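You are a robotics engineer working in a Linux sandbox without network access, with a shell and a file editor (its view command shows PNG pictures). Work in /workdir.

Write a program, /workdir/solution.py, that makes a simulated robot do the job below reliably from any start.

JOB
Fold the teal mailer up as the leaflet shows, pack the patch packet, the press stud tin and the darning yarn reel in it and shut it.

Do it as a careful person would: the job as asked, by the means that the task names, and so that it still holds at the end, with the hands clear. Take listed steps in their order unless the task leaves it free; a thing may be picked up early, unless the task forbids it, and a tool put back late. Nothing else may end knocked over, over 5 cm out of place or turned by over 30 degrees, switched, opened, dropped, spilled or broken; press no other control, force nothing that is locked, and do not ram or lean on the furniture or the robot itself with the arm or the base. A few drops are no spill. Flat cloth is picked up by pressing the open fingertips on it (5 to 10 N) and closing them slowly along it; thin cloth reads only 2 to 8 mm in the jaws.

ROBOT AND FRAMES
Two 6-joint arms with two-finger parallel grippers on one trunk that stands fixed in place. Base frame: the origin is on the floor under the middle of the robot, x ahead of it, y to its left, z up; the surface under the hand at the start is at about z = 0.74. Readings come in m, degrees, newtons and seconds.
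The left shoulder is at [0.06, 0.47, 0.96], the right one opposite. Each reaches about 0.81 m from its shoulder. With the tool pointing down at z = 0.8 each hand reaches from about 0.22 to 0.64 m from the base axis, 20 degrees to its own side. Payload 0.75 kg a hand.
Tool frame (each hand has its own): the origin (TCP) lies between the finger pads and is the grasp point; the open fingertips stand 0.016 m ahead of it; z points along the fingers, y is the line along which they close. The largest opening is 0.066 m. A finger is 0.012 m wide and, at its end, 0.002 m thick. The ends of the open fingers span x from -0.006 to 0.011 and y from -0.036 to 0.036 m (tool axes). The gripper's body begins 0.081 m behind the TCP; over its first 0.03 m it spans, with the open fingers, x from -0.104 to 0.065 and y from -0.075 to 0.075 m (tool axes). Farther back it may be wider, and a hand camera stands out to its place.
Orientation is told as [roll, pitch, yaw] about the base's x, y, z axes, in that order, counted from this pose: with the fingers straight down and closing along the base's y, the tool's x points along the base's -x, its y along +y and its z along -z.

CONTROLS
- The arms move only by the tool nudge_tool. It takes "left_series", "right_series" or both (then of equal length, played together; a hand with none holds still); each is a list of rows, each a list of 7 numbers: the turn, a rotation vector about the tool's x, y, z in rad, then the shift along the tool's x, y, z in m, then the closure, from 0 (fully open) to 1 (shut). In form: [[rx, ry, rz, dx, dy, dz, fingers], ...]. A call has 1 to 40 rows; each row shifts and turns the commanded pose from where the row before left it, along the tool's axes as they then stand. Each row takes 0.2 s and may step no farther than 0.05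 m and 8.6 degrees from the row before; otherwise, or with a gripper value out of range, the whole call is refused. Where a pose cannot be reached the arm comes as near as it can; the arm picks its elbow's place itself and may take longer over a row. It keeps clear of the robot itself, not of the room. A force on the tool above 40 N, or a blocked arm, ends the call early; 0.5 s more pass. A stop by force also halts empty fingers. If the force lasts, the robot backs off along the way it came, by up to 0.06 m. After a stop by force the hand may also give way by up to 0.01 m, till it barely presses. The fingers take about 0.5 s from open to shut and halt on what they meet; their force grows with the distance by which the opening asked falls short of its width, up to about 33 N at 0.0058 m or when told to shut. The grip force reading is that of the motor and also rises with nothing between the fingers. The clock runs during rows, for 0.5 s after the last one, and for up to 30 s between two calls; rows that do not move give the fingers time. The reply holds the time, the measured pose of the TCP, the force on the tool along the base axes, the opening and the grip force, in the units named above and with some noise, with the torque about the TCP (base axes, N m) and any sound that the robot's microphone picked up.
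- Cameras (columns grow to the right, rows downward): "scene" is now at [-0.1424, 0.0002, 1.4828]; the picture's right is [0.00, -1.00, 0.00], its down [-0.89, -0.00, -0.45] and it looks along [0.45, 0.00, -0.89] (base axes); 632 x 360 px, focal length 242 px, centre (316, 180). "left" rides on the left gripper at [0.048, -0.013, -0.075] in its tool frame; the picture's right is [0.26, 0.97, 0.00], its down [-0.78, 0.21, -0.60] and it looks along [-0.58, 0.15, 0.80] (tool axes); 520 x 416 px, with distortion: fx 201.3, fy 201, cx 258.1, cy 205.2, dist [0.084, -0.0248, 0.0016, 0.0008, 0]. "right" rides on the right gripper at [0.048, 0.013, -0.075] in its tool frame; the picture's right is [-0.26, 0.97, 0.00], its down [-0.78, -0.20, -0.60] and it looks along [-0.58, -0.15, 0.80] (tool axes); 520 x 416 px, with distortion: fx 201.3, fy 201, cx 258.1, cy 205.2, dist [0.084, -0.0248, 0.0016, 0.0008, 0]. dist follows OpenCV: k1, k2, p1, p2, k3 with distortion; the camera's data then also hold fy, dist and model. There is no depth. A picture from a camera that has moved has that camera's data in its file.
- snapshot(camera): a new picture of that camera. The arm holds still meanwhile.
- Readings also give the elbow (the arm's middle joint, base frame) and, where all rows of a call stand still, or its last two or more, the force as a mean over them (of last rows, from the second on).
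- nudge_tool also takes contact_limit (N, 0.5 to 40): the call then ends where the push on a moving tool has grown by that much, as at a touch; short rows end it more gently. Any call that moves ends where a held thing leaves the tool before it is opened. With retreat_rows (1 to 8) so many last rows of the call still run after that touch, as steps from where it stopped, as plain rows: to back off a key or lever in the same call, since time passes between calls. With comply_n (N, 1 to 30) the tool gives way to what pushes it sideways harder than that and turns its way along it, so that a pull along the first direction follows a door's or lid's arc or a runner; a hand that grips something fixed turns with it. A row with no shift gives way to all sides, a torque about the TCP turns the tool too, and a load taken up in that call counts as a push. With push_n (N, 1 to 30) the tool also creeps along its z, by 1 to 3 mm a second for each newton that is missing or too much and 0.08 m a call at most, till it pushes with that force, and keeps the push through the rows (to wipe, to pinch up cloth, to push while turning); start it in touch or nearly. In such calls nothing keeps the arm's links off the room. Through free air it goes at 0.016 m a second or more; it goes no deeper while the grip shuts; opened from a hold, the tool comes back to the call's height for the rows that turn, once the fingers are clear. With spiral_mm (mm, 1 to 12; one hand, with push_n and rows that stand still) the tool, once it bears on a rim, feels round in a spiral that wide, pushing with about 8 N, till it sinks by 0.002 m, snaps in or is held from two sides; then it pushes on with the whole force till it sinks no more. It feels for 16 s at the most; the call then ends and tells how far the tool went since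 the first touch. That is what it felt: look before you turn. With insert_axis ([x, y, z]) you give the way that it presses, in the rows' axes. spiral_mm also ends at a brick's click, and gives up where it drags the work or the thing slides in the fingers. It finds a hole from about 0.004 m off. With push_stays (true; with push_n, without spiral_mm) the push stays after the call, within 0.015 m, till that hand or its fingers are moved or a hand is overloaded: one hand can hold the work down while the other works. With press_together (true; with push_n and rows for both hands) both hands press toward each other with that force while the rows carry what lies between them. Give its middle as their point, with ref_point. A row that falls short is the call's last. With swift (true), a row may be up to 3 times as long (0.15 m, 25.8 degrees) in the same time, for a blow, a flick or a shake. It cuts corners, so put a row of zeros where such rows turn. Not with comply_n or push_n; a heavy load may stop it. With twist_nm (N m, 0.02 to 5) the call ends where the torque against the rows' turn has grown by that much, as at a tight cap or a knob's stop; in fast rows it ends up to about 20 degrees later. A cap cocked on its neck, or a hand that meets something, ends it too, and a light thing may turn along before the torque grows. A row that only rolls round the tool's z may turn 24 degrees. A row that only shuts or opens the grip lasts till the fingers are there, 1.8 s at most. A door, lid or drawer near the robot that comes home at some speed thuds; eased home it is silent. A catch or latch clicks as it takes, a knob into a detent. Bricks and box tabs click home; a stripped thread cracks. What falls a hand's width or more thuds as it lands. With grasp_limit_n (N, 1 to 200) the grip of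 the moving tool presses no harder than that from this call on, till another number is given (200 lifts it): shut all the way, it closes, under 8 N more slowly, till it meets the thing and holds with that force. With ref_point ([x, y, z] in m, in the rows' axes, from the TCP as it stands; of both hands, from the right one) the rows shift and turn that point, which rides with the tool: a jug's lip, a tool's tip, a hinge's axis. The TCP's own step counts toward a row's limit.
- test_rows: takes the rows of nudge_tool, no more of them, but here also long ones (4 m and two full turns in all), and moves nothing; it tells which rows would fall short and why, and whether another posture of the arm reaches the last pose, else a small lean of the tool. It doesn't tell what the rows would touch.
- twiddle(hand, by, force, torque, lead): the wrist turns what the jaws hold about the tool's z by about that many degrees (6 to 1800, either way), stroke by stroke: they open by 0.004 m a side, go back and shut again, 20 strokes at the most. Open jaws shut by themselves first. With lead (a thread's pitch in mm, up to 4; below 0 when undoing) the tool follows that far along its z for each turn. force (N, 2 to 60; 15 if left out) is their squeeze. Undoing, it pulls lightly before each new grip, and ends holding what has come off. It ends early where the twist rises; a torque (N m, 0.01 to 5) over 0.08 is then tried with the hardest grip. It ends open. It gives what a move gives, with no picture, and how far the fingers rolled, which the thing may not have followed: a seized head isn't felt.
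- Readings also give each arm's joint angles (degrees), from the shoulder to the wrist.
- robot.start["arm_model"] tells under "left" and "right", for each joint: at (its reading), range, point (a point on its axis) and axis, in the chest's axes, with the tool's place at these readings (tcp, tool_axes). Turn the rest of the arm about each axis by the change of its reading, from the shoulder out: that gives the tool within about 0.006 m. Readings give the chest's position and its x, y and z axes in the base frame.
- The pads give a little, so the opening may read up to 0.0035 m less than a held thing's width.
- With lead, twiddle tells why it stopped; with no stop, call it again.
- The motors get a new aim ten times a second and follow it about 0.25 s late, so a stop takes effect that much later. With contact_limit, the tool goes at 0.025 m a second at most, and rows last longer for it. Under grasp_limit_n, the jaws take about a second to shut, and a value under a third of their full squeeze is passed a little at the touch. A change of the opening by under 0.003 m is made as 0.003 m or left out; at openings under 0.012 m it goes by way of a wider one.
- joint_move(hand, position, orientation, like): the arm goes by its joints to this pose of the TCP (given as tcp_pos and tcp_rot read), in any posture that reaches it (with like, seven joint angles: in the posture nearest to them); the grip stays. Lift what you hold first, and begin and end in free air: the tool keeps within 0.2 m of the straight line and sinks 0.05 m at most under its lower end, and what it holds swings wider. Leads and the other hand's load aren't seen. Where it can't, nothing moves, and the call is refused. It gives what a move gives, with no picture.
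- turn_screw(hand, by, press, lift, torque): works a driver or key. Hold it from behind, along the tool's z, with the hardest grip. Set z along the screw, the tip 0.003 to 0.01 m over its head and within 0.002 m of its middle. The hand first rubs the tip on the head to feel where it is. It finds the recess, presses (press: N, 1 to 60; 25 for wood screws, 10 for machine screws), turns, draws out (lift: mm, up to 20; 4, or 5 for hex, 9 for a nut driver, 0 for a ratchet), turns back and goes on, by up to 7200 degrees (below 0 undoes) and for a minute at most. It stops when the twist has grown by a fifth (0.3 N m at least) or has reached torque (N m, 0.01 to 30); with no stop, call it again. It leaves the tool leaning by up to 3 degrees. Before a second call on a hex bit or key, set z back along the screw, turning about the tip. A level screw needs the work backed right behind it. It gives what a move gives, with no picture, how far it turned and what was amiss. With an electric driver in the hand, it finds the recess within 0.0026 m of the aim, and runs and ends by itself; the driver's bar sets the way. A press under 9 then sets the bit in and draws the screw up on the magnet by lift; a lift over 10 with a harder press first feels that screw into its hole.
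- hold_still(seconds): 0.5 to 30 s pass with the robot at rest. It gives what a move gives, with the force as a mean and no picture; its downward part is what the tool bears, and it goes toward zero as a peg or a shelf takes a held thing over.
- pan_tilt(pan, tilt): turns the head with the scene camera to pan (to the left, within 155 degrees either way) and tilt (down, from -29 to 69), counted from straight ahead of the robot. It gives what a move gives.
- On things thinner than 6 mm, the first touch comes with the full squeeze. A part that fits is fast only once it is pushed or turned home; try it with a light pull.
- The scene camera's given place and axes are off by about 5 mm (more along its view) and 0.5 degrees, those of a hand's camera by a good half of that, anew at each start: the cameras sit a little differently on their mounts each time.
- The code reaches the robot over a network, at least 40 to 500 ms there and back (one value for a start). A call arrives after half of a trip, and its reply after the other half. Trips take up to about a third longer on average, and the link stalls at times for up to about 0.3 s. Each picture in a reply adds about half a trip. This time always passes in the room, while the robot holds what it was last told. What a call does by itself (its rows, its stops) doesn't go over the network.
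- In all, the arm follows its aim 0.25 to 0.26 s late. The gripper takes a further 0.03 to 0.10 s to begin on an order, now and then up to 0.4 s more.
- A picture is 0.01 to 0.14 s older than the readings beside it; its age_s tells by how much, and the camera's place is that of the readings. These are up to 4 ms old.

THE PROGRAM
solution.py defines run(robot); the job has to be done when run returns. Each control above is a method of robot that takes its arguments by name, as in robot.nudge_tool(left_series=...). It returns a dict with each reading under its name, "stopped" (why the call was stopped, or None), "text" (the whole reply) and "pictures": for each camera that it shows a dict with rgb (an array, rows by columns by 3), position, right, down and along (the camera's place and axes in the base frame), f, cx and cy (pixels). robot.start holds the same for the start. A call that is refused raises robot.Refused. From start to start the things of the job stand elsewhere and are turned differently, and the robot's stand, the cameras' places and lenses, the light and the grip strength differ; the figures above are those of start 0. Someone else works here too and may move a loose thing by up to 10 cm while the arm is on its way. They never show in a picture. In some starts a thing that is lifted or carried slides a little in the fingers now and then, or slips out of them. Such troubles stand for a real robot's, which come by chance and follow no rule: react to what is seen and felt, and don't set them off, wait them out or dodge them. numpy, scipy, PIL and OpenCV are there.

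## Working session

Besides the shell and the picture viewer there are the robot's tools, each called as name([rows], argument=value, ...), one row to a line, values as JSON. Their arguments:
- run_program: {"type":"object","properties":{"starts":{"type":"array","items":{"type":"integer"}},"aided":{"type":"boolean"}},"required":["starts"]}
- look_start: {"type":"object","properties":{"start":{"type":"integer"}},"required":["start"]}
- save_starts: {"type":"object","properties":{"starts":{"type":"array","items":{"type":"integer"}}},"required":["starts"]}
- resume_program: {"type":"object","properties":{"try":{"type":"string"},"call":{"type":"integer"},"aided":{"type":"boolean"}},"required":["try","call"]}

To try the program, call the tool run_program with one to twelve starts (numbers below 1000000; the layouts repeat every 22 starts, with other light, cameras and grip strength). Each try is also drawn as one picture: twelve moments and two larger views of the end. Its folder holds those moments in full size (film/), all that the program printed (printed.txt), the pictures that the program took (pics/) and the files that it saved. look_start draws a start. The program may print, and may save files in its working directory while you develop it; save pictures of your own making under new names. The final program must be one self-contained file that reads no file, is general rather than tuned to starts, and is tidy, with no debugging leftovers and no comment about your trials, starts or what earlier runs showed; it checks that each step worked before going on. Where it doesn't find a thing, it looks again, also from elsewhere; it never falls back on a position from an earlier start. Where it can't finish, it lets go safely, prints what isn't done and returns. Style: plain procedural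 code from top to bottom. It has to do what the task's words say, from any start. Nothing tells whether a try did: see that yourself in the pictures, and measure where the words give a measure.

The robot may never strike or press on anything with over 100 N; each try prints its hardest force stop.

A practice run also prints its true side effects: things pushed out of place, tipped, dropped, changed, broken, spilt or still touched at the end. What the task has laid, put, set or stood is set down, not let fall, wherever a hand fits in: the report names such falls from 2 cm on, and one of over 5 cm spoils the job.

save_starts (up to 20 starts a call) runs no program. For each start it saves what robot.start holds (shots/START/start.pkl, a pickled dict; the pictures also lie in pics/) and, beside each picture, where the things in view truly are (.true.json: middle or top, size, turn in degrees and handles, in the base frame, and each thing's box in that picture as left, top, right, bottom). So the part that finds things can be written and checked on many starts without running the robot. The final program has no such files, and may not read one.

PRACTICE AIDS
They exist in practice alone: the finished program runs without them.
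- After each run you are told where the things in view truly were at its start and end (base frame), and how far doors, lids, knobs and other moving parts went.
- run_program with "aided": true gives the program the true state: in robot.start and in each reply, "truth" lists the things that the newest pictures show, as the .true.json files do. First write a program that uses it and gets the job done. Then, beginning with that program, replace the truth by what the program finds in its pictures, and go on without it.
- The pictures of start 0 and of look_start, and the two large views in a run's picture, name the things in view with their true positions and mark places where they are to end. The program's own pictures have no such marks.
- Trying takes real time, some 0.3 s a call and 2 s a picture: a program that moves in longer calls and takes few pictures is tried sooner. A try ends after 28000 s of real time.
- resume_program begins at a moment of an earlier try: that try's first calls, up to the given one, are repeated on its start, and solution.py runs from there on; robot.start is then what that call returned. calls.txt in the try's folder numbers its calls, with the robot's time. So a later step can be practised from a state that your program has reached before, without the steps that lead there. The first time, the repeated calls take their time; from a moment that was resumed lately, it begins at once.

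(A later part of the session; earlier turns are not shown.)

```bash
cd /workdir && ls && cat mk.sh sum.sh && wc -l d2/*.py
```

```text
call.sh
d2
d2_old
dev
hp.py
lv.py
mk.sh
o.sh
oo.sh
pics
runs
sh.py
shots
solution.py
start0
sum.sh
tr.py
v
# sh mk.sh [RUN mark] -> solution.py (dev build)
cat d2/a_base.py d2/b_move.py d2/c_dev.py d2/e_see.py d2/f_find.py d2/g_look.py d2/h_steps.py d2/z_run.py > solution.py
[ -n "$1" ] && echo "FROM = ('$1', '$2')" >> solution.py && sh call.sh $1 $2
true
# sh sum.sh RUN [from-mark] [width] : compact log of all starts of a run
for d in runs/$1*; do echo "--- $d"; awk -v m="MARK $2 " 'BEGIN{on=(m=="MARK  ")} on{print} index($0,m){on=1}' $d/out.txt | grep -v -e '^cal support' -e ' \. find' -e 'stops so far' -e 'ITEM.*t [0-9]\.' | sed 's/\[ */[/g; s/\. / /g; s/\.\]/]/g; s/-0\([] ]\)/0\1/g; s/  */ /g' | cut -c1-${3:-200}; done
   191 d2/a_base.py
   187 d2/b_move.py
    87 d2/c_dev.py
   282 d2/d_steps.py
    94 d2/dry.py
   232 d2/e_see.py
   125 d2/f_find.py
    57 d2/fake.py
    92 d2/g_look.py
   437 d2/h_steps.py
     9 d2/q.py
    11 d2/r1.py
     4 d2/r10.py
    35 d2/r11.py
    29 d2/r2.py
    16 d2/r3.py
     6 d2/r4.py
    21 d2/r5.py
    22 d2/r6.py
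    14 d2/r7.py
     5 d2/r8.py
    19 d2/r9.py
     9 d2/t1.py
     5 d2/t2.py
    43 d2/vt.py
    51 d2/z_run.py
  2083 total
```

```bash
cd /workdir && cat d2/a_base.py d2/b_move.py d2/c_dev.py
```

```text
import re

import cv2
import numpy as np
from scipy.optimize import least_squares
from scipy.spatial.transform import Rotation

# All lengths are in mm and all angles in degrees, in the table frame: X to the robot's right,
# Y ahead, Z up from the table top. A hand or a side is -1 (left) or +1 (right).
LEFT, RIGHT, SCENE = -1, 1, 0
HAND = {LEFT: "left", RIGHT: "right"}
TO_TABLE = np.array([[0.0, -1, 0], [1, 0, 0], [0, 0, 1]])
TABLE_Z = 740.0
TABLE_EDGE = 223.0
EYE = np.eye(3)
UP = EYE[2]
NO_PUSH = np.zeros(3)
S = {}


# ---------------------------------------------------------------- small geometry

def vec(*v):
    return np.array(v, float)


def unit(v):
    return np.asarray(v, float) / np.linalg.norm(v)


def cos(a):
    return np.cos(np.radians(a))


def sin(a):
    return np.sin(np.radians(a))


def wrap(a, period=360):
    return (a + period / 2) % period - period / 2


def turn(v):
    return cv2.Rodrigues(np.radians(np.asarray(v, float)))[0]


def turn_of(R):
    return np.degrees(Rotation.from_matrix(R).as_rotvec())


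def rx(a):
    return turn((a, 0, 0))


def ry(a):
    return turn((0, a, 0))


def rz(a):
    return turn((0, 0, a))


def tool(wrist, camera):
    """Tool axes from the direction tip -> wrist and the side that the camera is on."""
    z = -unit(wrist)
    x = unit(vec(*camera) - z * (z @ camera))
    return np.column_stack([x, np.cross(z, x), z])


def to_table(p):
    return TO_TABLE @ (1000 * np.asarray(p, float)) - TABLE_Z * UP


# ---------------------------------------------------------------- the arms

TIP = 16.0
WRIST = 216.0
UPPER_ARM = vec(59.5, 0, 300)
FOREARM = 300.0
JOINT_LOW = vec(-172, -101, 5, -170, -101, -170)
JOINT_HIGH = vec(172, 67, 175, 170, 122, 170)
JOINT_STIFFNESS = vec(100, 265, 227, 25, 70, 10)
JOINT_FRICTION = vec(0.17, 1.05, 0.47, 0.2, 0.28, 0.24)
JOINT_DROOP = vec(0.06, 0.35, 0.07, 0, 0.05, 0.08)


def shoulder(s):
    return vec(470 * s, 60, 220)


def chain(s, q):
    """Fingertip pose, and the point and axis of each joint."""
    R1 = rz(90 + s * q[0]) @ ry(q[1])
    R2 = R1 @ ry(q[2])
    R3 = R2 @ rz(s * q[3])
    R = R3 @ ry(q[4]) @ rz(s * q[5])
    base = shoulder(s)
    elbow = base + R1 @ UPPER_ARM
    wrist = elbow + FOREARM * R2[:, 2]
    points = np.array([base, base, elbow, wrist, wrist, wrist])
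    axes = np.array([s * UP, R1[:, 1], R1[:, 1], s * R2[:, 2], R3[:, 1], s * R[:, 2]])
    return wrist + WRIST * R[:, 2], R, points, axes


def fk(s, q):
    return chain(s, q)[:2]


def postures(s, p, R):
    """Both wrist postures that put the fingertips at a pose."""
    w = p - WRIST * R[:, 2] - shoulder(s)
    upper = np.linalg.norm(UPPER_ARM)
    kink = np.degrees(np.arctan2(UPPER_ARM[0], UPPER_ARM[2]))
    e = np.arccos(np.clip((w @ w - upper ** 2 - FOREARM ** 2) / (2 * upper * FOREARM), -1, 1))
    lean = np.arctan2(np.hypot(w[0], w[1]), w[2]) - np.arctan2(FOREARM * np.sin(e), upper + FOREARM * np.cos(e))
    heading = np.degrees(np.arctan2(-w[0], w[1]))
    q1, q2 = np.degrees(lean) - kink, np.degrees(e) + kink
    M = (rz(90 + heading) @ ry(q1 + q2)).T @ R
    a, b, c = np.degrees([np.arctan2(M[1, 2], M[0, 2]), np.arccos(np.clip(M[2, 2], -1, 1)), np.arctan2(M[2, 1], -M[2, 0])])
    return [vec(s * heading, q1, q2, s * a, b, s * c), vec(s * heading, q1, q2, wrap(s * a + 180), -b, wrap(s * c + 180))]


def ik(s, p, R, near):
    """The joints for a pose that follow on from those given."""
    return min((near + wrap(q - near) for q in postures(s, p, R)), key=lambda q: abs(q - near).sum())


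def joint_torques(s, q, force):
    p, _, points, axes = chain(s, q)
    return np.cross(axes, p - points) @ force / 1000


# ---------------------------------------------------------------- the mailer

CARD = 2.8
MID = CARD / 2


def make_panels():
    """Name -> parent, a point on the crease, its axis and the outline, all on the flat blank."""
    panels = {
        "base": (None, None, None, [(-93.3, -54), (93.3, -54), (93.3, 54), (-93.3, 54)]),
        "front": ("base", (0, -54), (-1, 0), [(-90, -111.5), (-11.3, -111.5), (-7.8, -103.5), (0, -100.2), (7.8, -103.5),
                                              (11.3, -111.5), (90, -111.5), (90, -54), (-90, -54)]),
        "back": ("base", (0, 54), (1, 0), [(-90, 54), (90, 54), (90, 111.8), (-90, 111.8)]),
        "lid": ("back", (0, 111.8), (1, 0), [(-82.5, 111.8), (82.5, 111.8), (82.5, 216.4), (-82.5, 216.4)]),
        "tuck": ("lid", (0, 216.4), (1, 0), [(-76.9, 216.4), (76.9, 216.4), (76.9, 250), (72.2, 259.7), (65.7, 264.9), (57, 267.5),
                                             (-57, 267.5), (-65.7, 264.9), (-72.2, 259.7), (-76.9, 250)]),
    }
    paired = [
        ("front ear", "front", [(90, -109.4), (113, -108.4), (139.3, -94), (139.3, -57.3), (90, -57.3)]),
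        ("back ear", "back", [(90, 57.3), (139.3, 57.3), (139.3, 94), (113, 108.4), (90, 109.4)]),
        ("wing", "lid", [(82.5, 113.5), (100, 121), (109, 128.5), (118.7, 140), (130.3, 159), (130.3, 193), (82.5, 208.4)]),
        ("outer", "base", [(93.3, -55.1), (151.4, -55.1), (151.4, 55.1), (93.3, 55.1)]),
        ("top", "outer", [(151.4, -51.2), (158.1, -51.2), (158.1, 51.2), (151.4, 51.2)]),
        ("inner", "top", [(158.1, -51.1), (213.7, -47.9), (213.7, 47.9), (158.1, 51.1)]),
    ]
    for name, parent, outline in paired:
        for s in (LEFT, RIGHT):
            mirrored = [(s * x, y) for x, y in outline][::s]
            panels[side(s, name)] = (parent if parent in panels else side(s, parent), (s * outline[0][0], 0), (0, -s), mirrored)
    return panels


def side(s, name):
    return HAND[s] + " " + name


PANELS = make_panels()
CREASES = list(PANELS)[1:]


def frames(box):
    """For each panel, the motion that takes it from the flat blank to where it is."""
    out = {"base": (box["p"], box["R"])}
    for name in CREASES:
        parent, point, axis, _ = PANELS[name]
        point, R = vec(*point, MID), turn(box[name] * vec(*axis, 0))
        p0, R0 = out[parent]
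        out[name] = (p0 + R0 @ (point - R @ point), R0 @ R)
    return out


def flat_box(x, y, yaw=0):
    return dict({name: 0.0 for name in CREASES}, p=vec(x, y, 0), R=rz(yaw))


def tipped(box, point, rotation, shift=(0, 0, 0)):
    """The box turned about one of its points by a rotation vector in its own axes, then shifted."""
    R = box["R"] @ turn(rotation)
    return dict(box, R=R, p=box["p"] + (box["R"] - R) @ vec(*point) + shift)


# ---------------------------------------------------------------- moving

def require(good, trouble):
    if not good:
        raise RuntimeError(trouble)


def joints_read(s):
    return np.delete(np.array(S["reply"][HAND[s] + "_joint angles"], float), 2)


def pose_read(s):
    roll, pitch, yaw = S["reply"][HAND[s] + "_tcp_rot"]
    R = TO_TABLE @ rz(yaw) @ ry(pitch) @ rx(roll) @ np.diag([-1.0, 1, -1])
    return to_table(S["reply"][HAND[s] + "_tcp_pos"]) + TIP * R[:, 2], R


def motor_joints(s):
    return ik(s, *pose_read(s), joints_read(s))


def gap(s):
    return 1000 * S["reply"][HAND[s] + "_finger_gap"]


def true_pose(s, q):
    """Where the fingertips truly are at these readings. An arm errs in its joints' zeros and its shoulder's pose."""
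    zeros, shift, tilt = np.split(S["arm"][s], (6, 9))
    p, R = fk(s, q + zeros)
    return shoulder(s) + shift + turn(tilt) @ (p - shoulder(s)), turn(tilt) @ R


def joints_for(s, p, R, near):
    zeros, shift, tilt = np.split(S["arm"][s], (6, 9))
    return ik(s, shoulder(s) + (p - shoulder(s) - shift) @ turn(tilt), turn(tilt).T @ R, near + zeros) - zeros


def tip_pose(s):
    return true_pose(s, motor_joints(s))


def take_over(s):
    """Go on from where the hand is."""
    p, R = tip_pose(s)
    S["aim"][s] = dict(S["aim"].get(s, dict(gap=min(gap(s), 66.0))), p=p, R=R, push=NO_PUSH)
    S["command"][s], S["joints"][s] = pose_read(s), motor_joints(s)
    S["heading"][s], S["trim"][s] = np.full(6, 0.5), np.zeros(6)


def begin(robot):
    S.update(robot=robot, reply=robot.start, command={}, joints={}, aim={}, heading={}, trim={}, hold={}, heard="", things={},
             arm={s: np.zeros(12) for s in HAND}, mount={s: np.zeros(6) for s in (*HAND, SCENE)},
             droop={s: JOINT_DROOP.copy() for s in HAND}, doubt=dict.fromkeys(CREASES, 0.5), widths={}, fresh=set())
    for s in HAND:
        take_over(s)


def row_to(s, aim):
    """The row that takes the true fingertips to an aim, allowing for the joints' errors, friction and give."""
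    q = joints_for(s, aim["p"], aim["R"], S["joints"][s])
    S["trim"][s] = S["trim"][s] * np.exp(-abs(q - S["joints"][s]).max() / 15)
    S["heading"][s] = rising = np.clip(S["heading"][s] + (q - S["joints"][s]) / 0.15, 0, 1)
    S["joints"][s], S["aim"][s] = q, aim
    give = np.degrees(joint_torques(s, q, aim["push"]) / JOINT_STIFFNESS)
    p, R = fk(s, q + (2 * rising - 1) * JOINT_FRICTION - S["droop"][s] + give + S["trim"][s])
    p0, R0 = S["command"][s]
    tcp = p0 - TIP * R0[:, 2]
    shift, spin = R0.T @ (p - TIP * R[:, 2] - tcp), turn_of(R0.T @ R)
    shift *= min(1, 49.5 / (np.linalg.norm(shift) + 1e-9))
    spin *= min(1, 8.5 / (np.linalg.norm(spin) + 1e-9))
    R = R0 @ turn(spin)
    S["command"][s] = (tcp + R0 @ shift + TIP * R[:, 2], R)
    return [float(v) for v in (*np.radians(spin), *(shift / 1000), np.clip(1 - aim["gap"] / 66, 0, 1))]


def play(tracks, **options):
    """Runs a list of aims for each hand, one aim a row."""
    count, done = max(len(track) for track in tracks.values()), 0
    while done < count:
        rows = range(done, min(done + 40, count))
        series = {HAND[s] + "_series": [row_to(s, track[min(i, len(track) - 1)]) for i in rows] for s, track in tracks.items()}
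        S["reply"] = reply = S["robot"].nudge_tool(**series, **options)
        S["heard"] += reply["text"]
        dev_after()
        if reply["stopped"] or "out of reach" in reply["text"]:
            short = max(np.linalg.norm(tip_pose(s)[0] - S["aim"][s]["p"]) for s in tracks)
            for s in tracks:
                take_over(s)
            require("left the tool" in reply["text"] if reply["stopped"] else short < 15, "a move was cut short")
        check_grips()
        done += int(re.search(r"stopped in row (\d+)", reply["text"])[1]) if reply["stopped"] else len(rows)


def check_grips():
    for s, width in S["widths"].items():
        require(gap(s) > 0.4 * width, "the %s hand lost its grip" % HAND[s])


def wait(seconds):
    S["reply"] = S["robot"].hold_still(seconds=seconds)


def settle(*hands, within=1.5, tries=3):
    """Trims the command until the fingertips are at their aim."""
    for _ in range(tries):
        off = [s for s in hands if np.linalg.norm(tip_pose(s)[0] - S["aim"][s]["p"]) > within]
        if not off:
            return
        for s in off:
            q = motor_joints(s)
            missing = S["joints"][s] - q
            onward = (missing > 0) == (S["heading"][s] > 0.5)
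            S["trim"][s] = S["trim"][s] + np.where(onward, missing, 0)
            S["joints"][s] = np.where(onward, S["joints"][s], q)
        play({s: [S["aim"][s]] * 2 for s in off})


def between(s, a, b, q, count):
    """Aims from a to b: a straight line for the tips; where b names a wrist posture, the turn goes by the joints."""
    spin = turn_of(a["R"].T @ b["R"])
    q = ik(s, a["p"], a["R"], q)
    goal = ik(s, b["p"], b["R"], q)
    wide = "wrist" in b
    if wide:
        goal = postures(s, b["p"], b["R"])[b["wrist"] < 0]
    steps = np.arange(1, count + 1) / count
    turns = [fk(s, q + (goal - q) * u)[1] if wide else a["R"] @ turn(spin * u) for u in steps]
    return [dict({k: a[k] + (b[k] - a[k]) * u for k in ("p", "gap", "push")}, R=R) for u, R in zip(steps, turns)], goal


def move(ways, step=25, **options):
    """Takes each hand through its list of goals; the hands reach goals of the same number together."""
    tracks = {s: [] for s in ways}
    last = {s: (S["aim"][s], S["joints"][s]) for s in ways}
    for i in range(max(len(way) for way in ways.values())):
        goals = {s: dict(last[s][0], **(way[i] if i < len(way) else {})) for s, way in ways.items()}
        count = 1
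        for s, goal in goals.items():
            aim, q = last[s]
            probe = [aim] + between(s, aim, goal, q, 6)[0]
            swing = 6 * max(np.linalg.norm(turn_of(a["R"].T @ b["R"])) for a, b in zip(probe, probe[1:]))
            travel = max(np.linalg.norm(goal["p"] - aim["p"]), 2 * abs(goal["gap"] - aim["gap"]))
            count = max(count, goal.pop("rows", 1), int(np.ceil(max(travel / step, swing / 7.5))))
        for s, goal in goals.items():
            aims, q = between(s, last[s][0], goal, last[s][1], count)
            tracks[s] += aims
            last[s] = (aims[-1], q)
    dev_check(tracks, None)
    play(tracks, **options)


def on(panel, point, R=None, box=None, **more):
    """A goal given on the flat blank, riding with a panel."""
    p0, R0 = frames(box or S["box"])[panel]
    return dict(more, p=p0 + R0 @ vec(*point), **({} if R is None else {"R": R0 @ R}))


def backed(goal, distance, **more):
    return dict(goal, p=goal["p"] - distance * goal["R"][:, 2], **more)


def follow(*boxes, step=18, swing=6, push=None, **options):
    """Takes the mailer through the given shapes and places; the hands that hold it ride with their panels."""
    tracks, shapes = {s: [] for s in S["hold"]}, []
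    for b in boxes:
        a = S["box"]
        spin = turn_of(a["R"].T @ b["R"])
        blend = lambda u: dict({k: a[k] + (b[k] - a[k]) * u for k in ["p"] + CREASES}, R=a["R"] @ turn(spin * u))
        count = 1
        for hold in S["hold"].values():
            probe = [on(*hold, box=blend(u)) for u in np.linspace(0, 1, 5)]
            for g, h in zip(probe, probe[1:]):
                count = max(count, 4 * np.linalg.norm(h["p"] - g["p"]) / step, 4 * np.linalg.norm(turn_of(g["R"].T @ h["R"])) / swing)
        count = int(np.ceil(count))
        for i in range(1, count + 1):
            shapes.append(blend(i / count))
            for s, hold in S["hold"].items():
                tracks[s].append(dict(S["aim"][s], **on(*hold, box=shapes[-1]), push=vec(*(push or {}).get(s, (0, 0, 0)))))
        S["box"] = b
    dev_check(tracks, shapes)
    play(tracks, **options)


def shaped(**angles):
    return dict(S["box"], **angles)

import pickle, sys
np.set_printoptions(precision=1, suppress=True, linewidth=200)
DRY = "dry" in globals()
if not DRY:
    def print(*a): open("out.txt", "a").write(" ".join(str(x) for x in a) + "\n")
    def dev_check(tracks, shapes): pass
RES = []; LOG = []; HIST = {}
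KEEP = ("command", "joints", "aim", "heading", "trim", "hold", "box", "arm", "mount", "droop", "things", "doubt", "widths", "fresh", "gauge", "truebox", "trueitems")
def dev_after():
    if DRY: return
    RES.append({s: (S["joints"][s].copy(), motor_joints(s), S["heading"][s].copy(), S["trim"][s].copy(), S["aim"][s]["push"], s in S["hold"], S["reply"]["t"], S["droop"][s].copy()) for s in HAND})
    for l in S["reply"]["text"].split("\n"):
        if l and not l.startswith(("t:", "left_", "right_", "chest", "head pan", "left joints", "right joints", "stops so far")): print("   >>", l)
def mark(name):
    if DRY: print("==", name, round(S["reply"]["t"])); return
    S["nsnap_at"] = S.get("nsnap", -1); HIST[name] = pickle.dumps({k: S[k] for k in KEEP if k in S}); pickle.dump(HIST, open("state.pkl", "wb")); pickle.dump(LOG + [dict(tag="end", count=S.get("nsnap", -1) + 1)], open("log.pkl", "wb")); pickle.dump(RES, open("res.pkl", "wb"))
    print("== MARK", name, "t", S["reply"]["t"])
def resume(robot, run, name):
    import glob
    HIST.update(pickle.load(open(glob.glob("/workdir/runs/" + run + "*")[0] + "/state.pkl", "rb"))); S.update(pickle.loads(HIST[name]))
TRUE = {"front wall": ("front", (0, -82.75)), "back wall": ("back", (0, 82.9)), "lid": ("lid", (0, 164.1)), "tuck flap": ("tuck", (0, 242))}
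for _s in HAND:
    for _a, _b, _c in (("front ear", "front ear", (113.6, -81.6)), ("back ear", "back ear", (113.6, 81.6)), ("outer wall", "outer", (122.4, 0)), ("wall top", "top", (154.8, 0)), ("inner wall", "inner", (186.5, 0)), ("lid wing", "wing", (103.4, 165))):
        TRUE[side(_s, _a)] = (side(_s, _b), (_s * _c[0], _c[1]))
def true_box(truth, box):
    T = {t["name"].replace("teal mailer ", ""): t for t in truth}; box = dict(box); pts = []
    for k, (name, c) in TRUE.items():
        if k in T: box[name] = T[k]["now"]; pts.append((name, vec(*c, MID), to_table(T[k]["centre"])))
    if "teal mailer" in T: pts.append(("base", vec(0, 0, MID), to_table(T["teal mailer"]["centre"])))
    if len(pts) < 3: return box
    free = [k for k in ("back", "front") if k not in T and k + " wall" not in T and any(n in (("lid", "tuck", "left wing", "right wing") if k == "back" else ("left front ear", "right front ear")) for n, _, _ in pts)]
    B = np.array([p for _, _, p in pts])
    def res(x):
        F = frames(dict(box, p=x[:3], R=turn(x[3:6]), **dict(zip(free, x[6:])))); A = np.array([F[n][0] + F[n][1] @ c for n, c, _ in pts])
        return np.r_[(A - B).ravel(), (x[3:6] - turn_of(box["R"])) * 0.02, (x[6:] - [box[k] for k in free]) * 0.02]
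    x = least_squares(res, np.r_[box["p"], turn_of(box["R"]), [box[k] for k in free]], loss="soft_l1", f_scale=0.5).x
    return dict(box, p=x[:3], R=turn(x[3:6]), seen=[n for n, _, _ in pts] + free, **dict(zip(free, x[6:])))
def short(n): return n.replace("left ", "L").replace("right ", "R").replace("front ear", "fe").replace("back ear", "be")
def dev_dry(): return DRY
def dev_note(*a):
    if not DRY: print("   .", *a)
def where():
    import inspect
    f = [f for f in inspect.stack() if not f.function.startswith("dev_") and f.function not in ("where", "look", "snap")]
    return f[0].function + ("<" + f[1].function if f[0].function in ("pinch", "square_up") else "")
SNAPS = []
def dev_snap(s, r):
    S["nsnap"] = S.get("nsnap", -1) + 1; SNAPS.append(dict(s=s, n=S["nsnap"], reply={k: v for k, v in S["reply"].items() if k not in ("pictures", "arm_model", "truth")}))
    if "truth" in r: dev_truth(r["truth"])
def dev_truth(truth):
    box = true_box(truth, S.get("truebox") or flat_box(0, 350)); S["seen"] = S.get("seen", set()) | set(box.pop("seen", [])); S["truebox"] = box
    for t in truth:
        if t["name"] in SIZE:
            p = to_table(t["centre"]); old = S.setdefault("trueitems", {}).get(t["name"]); S["trueitems"][t["name"]] = (p, t["yaw"], t["tilt"])
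            if old is None or np.linalg.norm(old[0] - p) > 3: print("   ITEM", t["name"], gauged(dict(p=p, R=EYE))["p"], t["yaw"], t["tilt"], "t", S["reply"]["t"])
def gauged(box):
    p, R = S.get("gauge", (np.zeros(3), EYE)); return dict(box, p=p + R @ box["p"], R=R @ box["R"])
def dev_calibrated(support):
    LOG.append(dict(tag="cal", snaps=SNAPS[:], box=S["box"], arm=dict(S["arm"]), mount=dict(S["mount"]))); SNAPS.clear()
    print("cal support", np.array(support).round(2) * 100, "droop", {s: S["droop"][s].round(2).tolist() for s in HAND})
    if "truebox" in S:
        t = S["truebox"]; R = rz(yaw_of(S["box"]) - yaw_of(t)); S["gauge"] = ((S["box"]["p"] - R @ t["p"]) * (1, 1, 0), R)
        print("   true", t["p"], round(yaw_of(t), 1), "gauge", S["box"]["p"] - t["p"], round(yaw_of(S["box"]) - yaw_of(t), 2))
def shape_text(box, seen=None):
    plain = lambda k: abs(box[k]) < 1.5 or (S["doubt"][k] <= 0.5 and abs(S["box"][k]) > 50 and abs(box[k] - S["box"][k]) < 4)
    return "p %s r %s " % (box["p"], turn_of(box["R"])) + " ".join("%s=%.0f%s" % (short(k), box[k], "" if seen is None or k in seen else "?") for k in CREASES if not plain(k))
def hold_text(box):
    out = ""
    for s, hold in S["hold"].items():
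        p0, R0 = frames(box)[hold[0]]; p, R = tip_pose(s)
        out += " | %s dp %s dr %s err %s F %s" % (HAND[s][0].upper(), (R0.T @ (p - p0) - hold[1]).round(), turn_of(R0.T @ R @ hold[2].T).round(), (p - S["aim"][s]["p"]).round(), (TO_TABLE @ S["reply"][HAND[s] + "_ft_force"]).round())
    return out
def dev_before(box, doubt, holds): S["before"] = dict(guess=box, doubt=[*doubt, *(S["doubt"][k] for k in CREASES)], holds=holds, prior=S["box"])
def dev_looked(views, sigma, support):
    box = S["box"]; e = dict(S["before"], tag=where(), snaps=SNAPS[-len(views):], box=box, arm=dict(S["arm"]), mount=dict(S["mount"]), hold=dict(S["hold"]), sigma=sigma); SNAPS.clear(); seen = S.pop("seen", set())
    if "truth" in S["robot"].start:
        t = e["true"] = gauged(S["truebox"]); e["seen"] = seen
        print("#%d" % len(LOG), e["tag"], "t%d" % S["reply"]["t"], shape_text(t, seen), "ERR", box["p"] - t["p"], turn_of(box["R"] @ t["R"].T), " ".join("%s%+.0f" % (short(k), box[k] - t[k]) for k in CREASES if abs(box[k] - t[k]) > 3 and k in seen), "n", support)
    else: print("#%d" % len(LOG), e["tag"], "t%d" % S["reply"]["t"], "EST", shape_text(box), "n", support, "cover %.2f" % cover(views[0], box))
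    LOG.append(e)
def dev_peek(*cams):
    if DRY or "truth" not in S["robot"].start: return
    for s in (SCENE, *cams): snap(s)
    t = gauged(S["truebox"]); seen = S.pop("seen", set())
    print("#%d" % len(LOG), "(" + where() + ")", "t%d" % S["reply"]["t"], shape_text(t, seen), hold_text(t))
    LOG.append(dict(tag=where(), snaps=SNAPS[-1 - len(cams):], true=t, seen=seen, box=S["box"], arm=dict(S["arm"]), mount=dict(S["mount"]), hold=dict(S["hold"]))); SNAPS.clear()
```

```bash
cd /workdir && cat d2/g_look.py d2/z_run.py
```

```text
# ---------------------------------------------------------------- looking

SURVEY = [((60, 290, 190), (0.35, -0.7, 0.6), (1, 0, 0)), ((110, 450, 130), (0.42, 0, 0.9), (1, 0, 0)),
          ((50, 440, 70), (0.72, 0.45, 0.53), (0.2, -0.3, -1)), ((150, 340, 70), (0.87, 0.06, 0.48), (0, 0, -1)),
          ((180, 380, 70), (0.82, 0, 0.57), (0, -1, 0)), ((80, 370, 80), (0, -0.47, 0.88), (0, -1, 0)),
          ((230, 470, 110), (0, -0.33, 0.95), (0.8, 0.6, 0)), ((200, 400, 130), (0, -0.33, 0.95), (0, 1, 0)),
          ((40, 270, 70), (0.3, 0.42, 1), (0, 1, 0))]


def snap(s):
    camera = HAND.get(s, "scene")
    reply = S["robot"].snapshot(camera=camera)
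    dev_snap(s, reply)
    return make_view(s, reply["pictures"][camera])


def parked(s):
    return dict(p=vec(300 * s, 330, 240), R=tool((0.15 * s, 0, 1), (0.6 * s, -0.8, 0)), push=NO_PUSH, wrist=1)


def calibrate():
    """Both hands look at the flat blank from many sides, which tells how far the arms and cameras err."""
    views = [snap(SCENE)]
    S["box"] = locate(views[0], flat_box(0, 350))
    require(cover(views[0], S["box"]) > 0.8, "the flat mailer is not in sight")
    for s in HAND:
        mirror, sags = vec(s, 1, 1), []
        for p, wrist, camera in SURVEY:
            move({s: [dict(p=mirror * p, R=tool(mirror * wrist, mirror * camera), wrist=1), {}]})
            views.append(snap(s))
            sags.append(motor_joints(s) - S["joints"][s])
        S["droop"][s] = S["droop"][s] + np.mean(sags, 0)
        move({s: [parked(s)]})
    views.append(snap(SCENE))
    require(cover(views[-1], S["box"]) > cover(views[0], S["box"]) - 0.04, "the mailer moved during the survey")
    S["box"], support = fit_cameras(views, S["box"])
    dev_calibrated(support)
    for s in HAND:
        take_over(s)
    require(np.median(support) > 0.7, "the survey's pictures do not agree")


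def levelled(box):
    return dict(box, p=vec(*box["p"][:2], 0), R=rz(yaw_of(box)))


def yaw_of(box):
    return np.degrees(np.arctan2(box["R"][1, 0], box["R"][0, 0]))


def look(*hands, others=()):
    """Updates the mailer's place and creases from the scene camera and these hands'. others: what else it may be like."""
    if dev_dry(): return
    views = [snap(s) for s in (SCENE, *hands)]
    box, doubt = likeliest(views, others, S["box"]), (5, 5, 2, 2, 2, 3)
    if box["p"][2] > 12:
        doubt = (5, 5, 5, 4, 4, 4)
    elif not S["hold"]:
        box, doubt = levelled(box), (5, 5, 0.5, 0.5, 0.5, 3)
        elsewhere = locate(views[0], box)
        if likeness(views[0], elsewhere) > 1.1 * likeness(views[0], box):
            box = elsewhere
    holds = [(hold, tip_pose(s), vec(3, 3, 1, 2, 2, 3) if s in S["fresh"] else vec(1.5, 1.5, 1, 1.5, 1.5, 1.5)) for s, hold in S["hold"].items()]
    slack = [np.repeat((0.5, 0.03) if view["s"] == SCENE else (0.7, 0.15), 3) for view in views]
    dev_before(box, doubt, holds)
    S["box"], sigma, support = fit_box(views, box, [*doubt, *(S["doubt"][name] for name in CREASES)], slack, holds)
    dev_looked(views, sigma, support)
    for s in S["fresh"] & set(S["hold"]):
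        note_hold(s)
    S["fresh"].clear()


def note_hold(s):
    panel = S["hold"][s][0]
    p0, R0 = frames(S["box"])[panel]
    p, R = tip_pose(s)
    S["hold"][s] = (panel, R0.T @ (p - p0), R0.T @ R)


def find(name):
    """Seeks a thing all over the table: with the scene camera, then with a hand's from several places."""
    if dev_dry(): return S["things"].setdefault(name, dict(p={PACKET: vec(-274, 523, 0), TIN: vec(311, 378, 0), REEL: vec(221, 505, 0)}[name], yaw=18))
    thing, s = find_in(snap(SCENE), name, vec(0, 440, 0), (480, 220)), PACKER[name]
    for x, y in ((340, 300), (340, 440), (260, 500)):
        if thing is None:
            move({s: [dict(parked(s), p=vec(x * s, y, 170)), {}]})
            thing = find_in(snap(s), name, vec((x - 40) * s, y + 50, 0), (150, 130))
    require(thing, "the %s is not in sight" % name)
    S["things"][name] = thing
    return thing


# ---------------------------------------------------------------- the job

def get_ready():
    move({s: [dict(parked(s), gap=66)] for s in HAND})
    S["reply"] = S["robot"].pan_tilt(pan=0, tilt=52)
    calibrate()


def ears(s):
    fold_ear(s, "back")
    fold_ear(s, "front")


def wall(s):
    roll_wall(s)
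    lock_wall(s)


def put_down():
    let_go([RIGHT], 70, 30)
    move({s: [on("base", (220 * s, -40, 150)), parked(s)] for s in HAND})
    look()


STEPS = [("cal", get_ready), ("room", make_room), ("lid", take_by_lid), ("both", take_by_front), ("walls", raise_walls), ("sq1", square_up), ("lears", lambda: ears(LEFT)),
         ("swap1", lambda: swap(LEFT)), ("rears", lambda: ears(RIGHT)), ("sq2", square_up), ("rwall", lambda: wall(RIGHT)), ("swap2", lambda: swap(RIGHT)),
         ("lwall", lambda: wall(LEFT)), ("tray", put_down), ("packet", lambda: pack(PACKET)), ("tin", lambda: pack(TIN)), ("reel", lambda: pack(REEL)),
         ("creased", crease_wings), ("wings", squeeze_wings), ("tuck", crease_tuck), ("entered", tuck_in), ("shut", press_lid)]
FROM = None


def run(robot):
    begin(robot)
    steps = STEPS
    if FROM:
        resume(robot, *FROM)
        steps = STEPS[[n for n, _ in STEPS].index(FROM[1]) + 1:]
    try:
        for name, step in steps:
            step()
            mark(name)
    except RuntimeError as trouble:
        print("TROUBLE", name, trouble)
        dev_peek()
        mark("trouble")
    except Exception:
        import traceback
        print(traceback.format_exc())
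        mark("crash")
```

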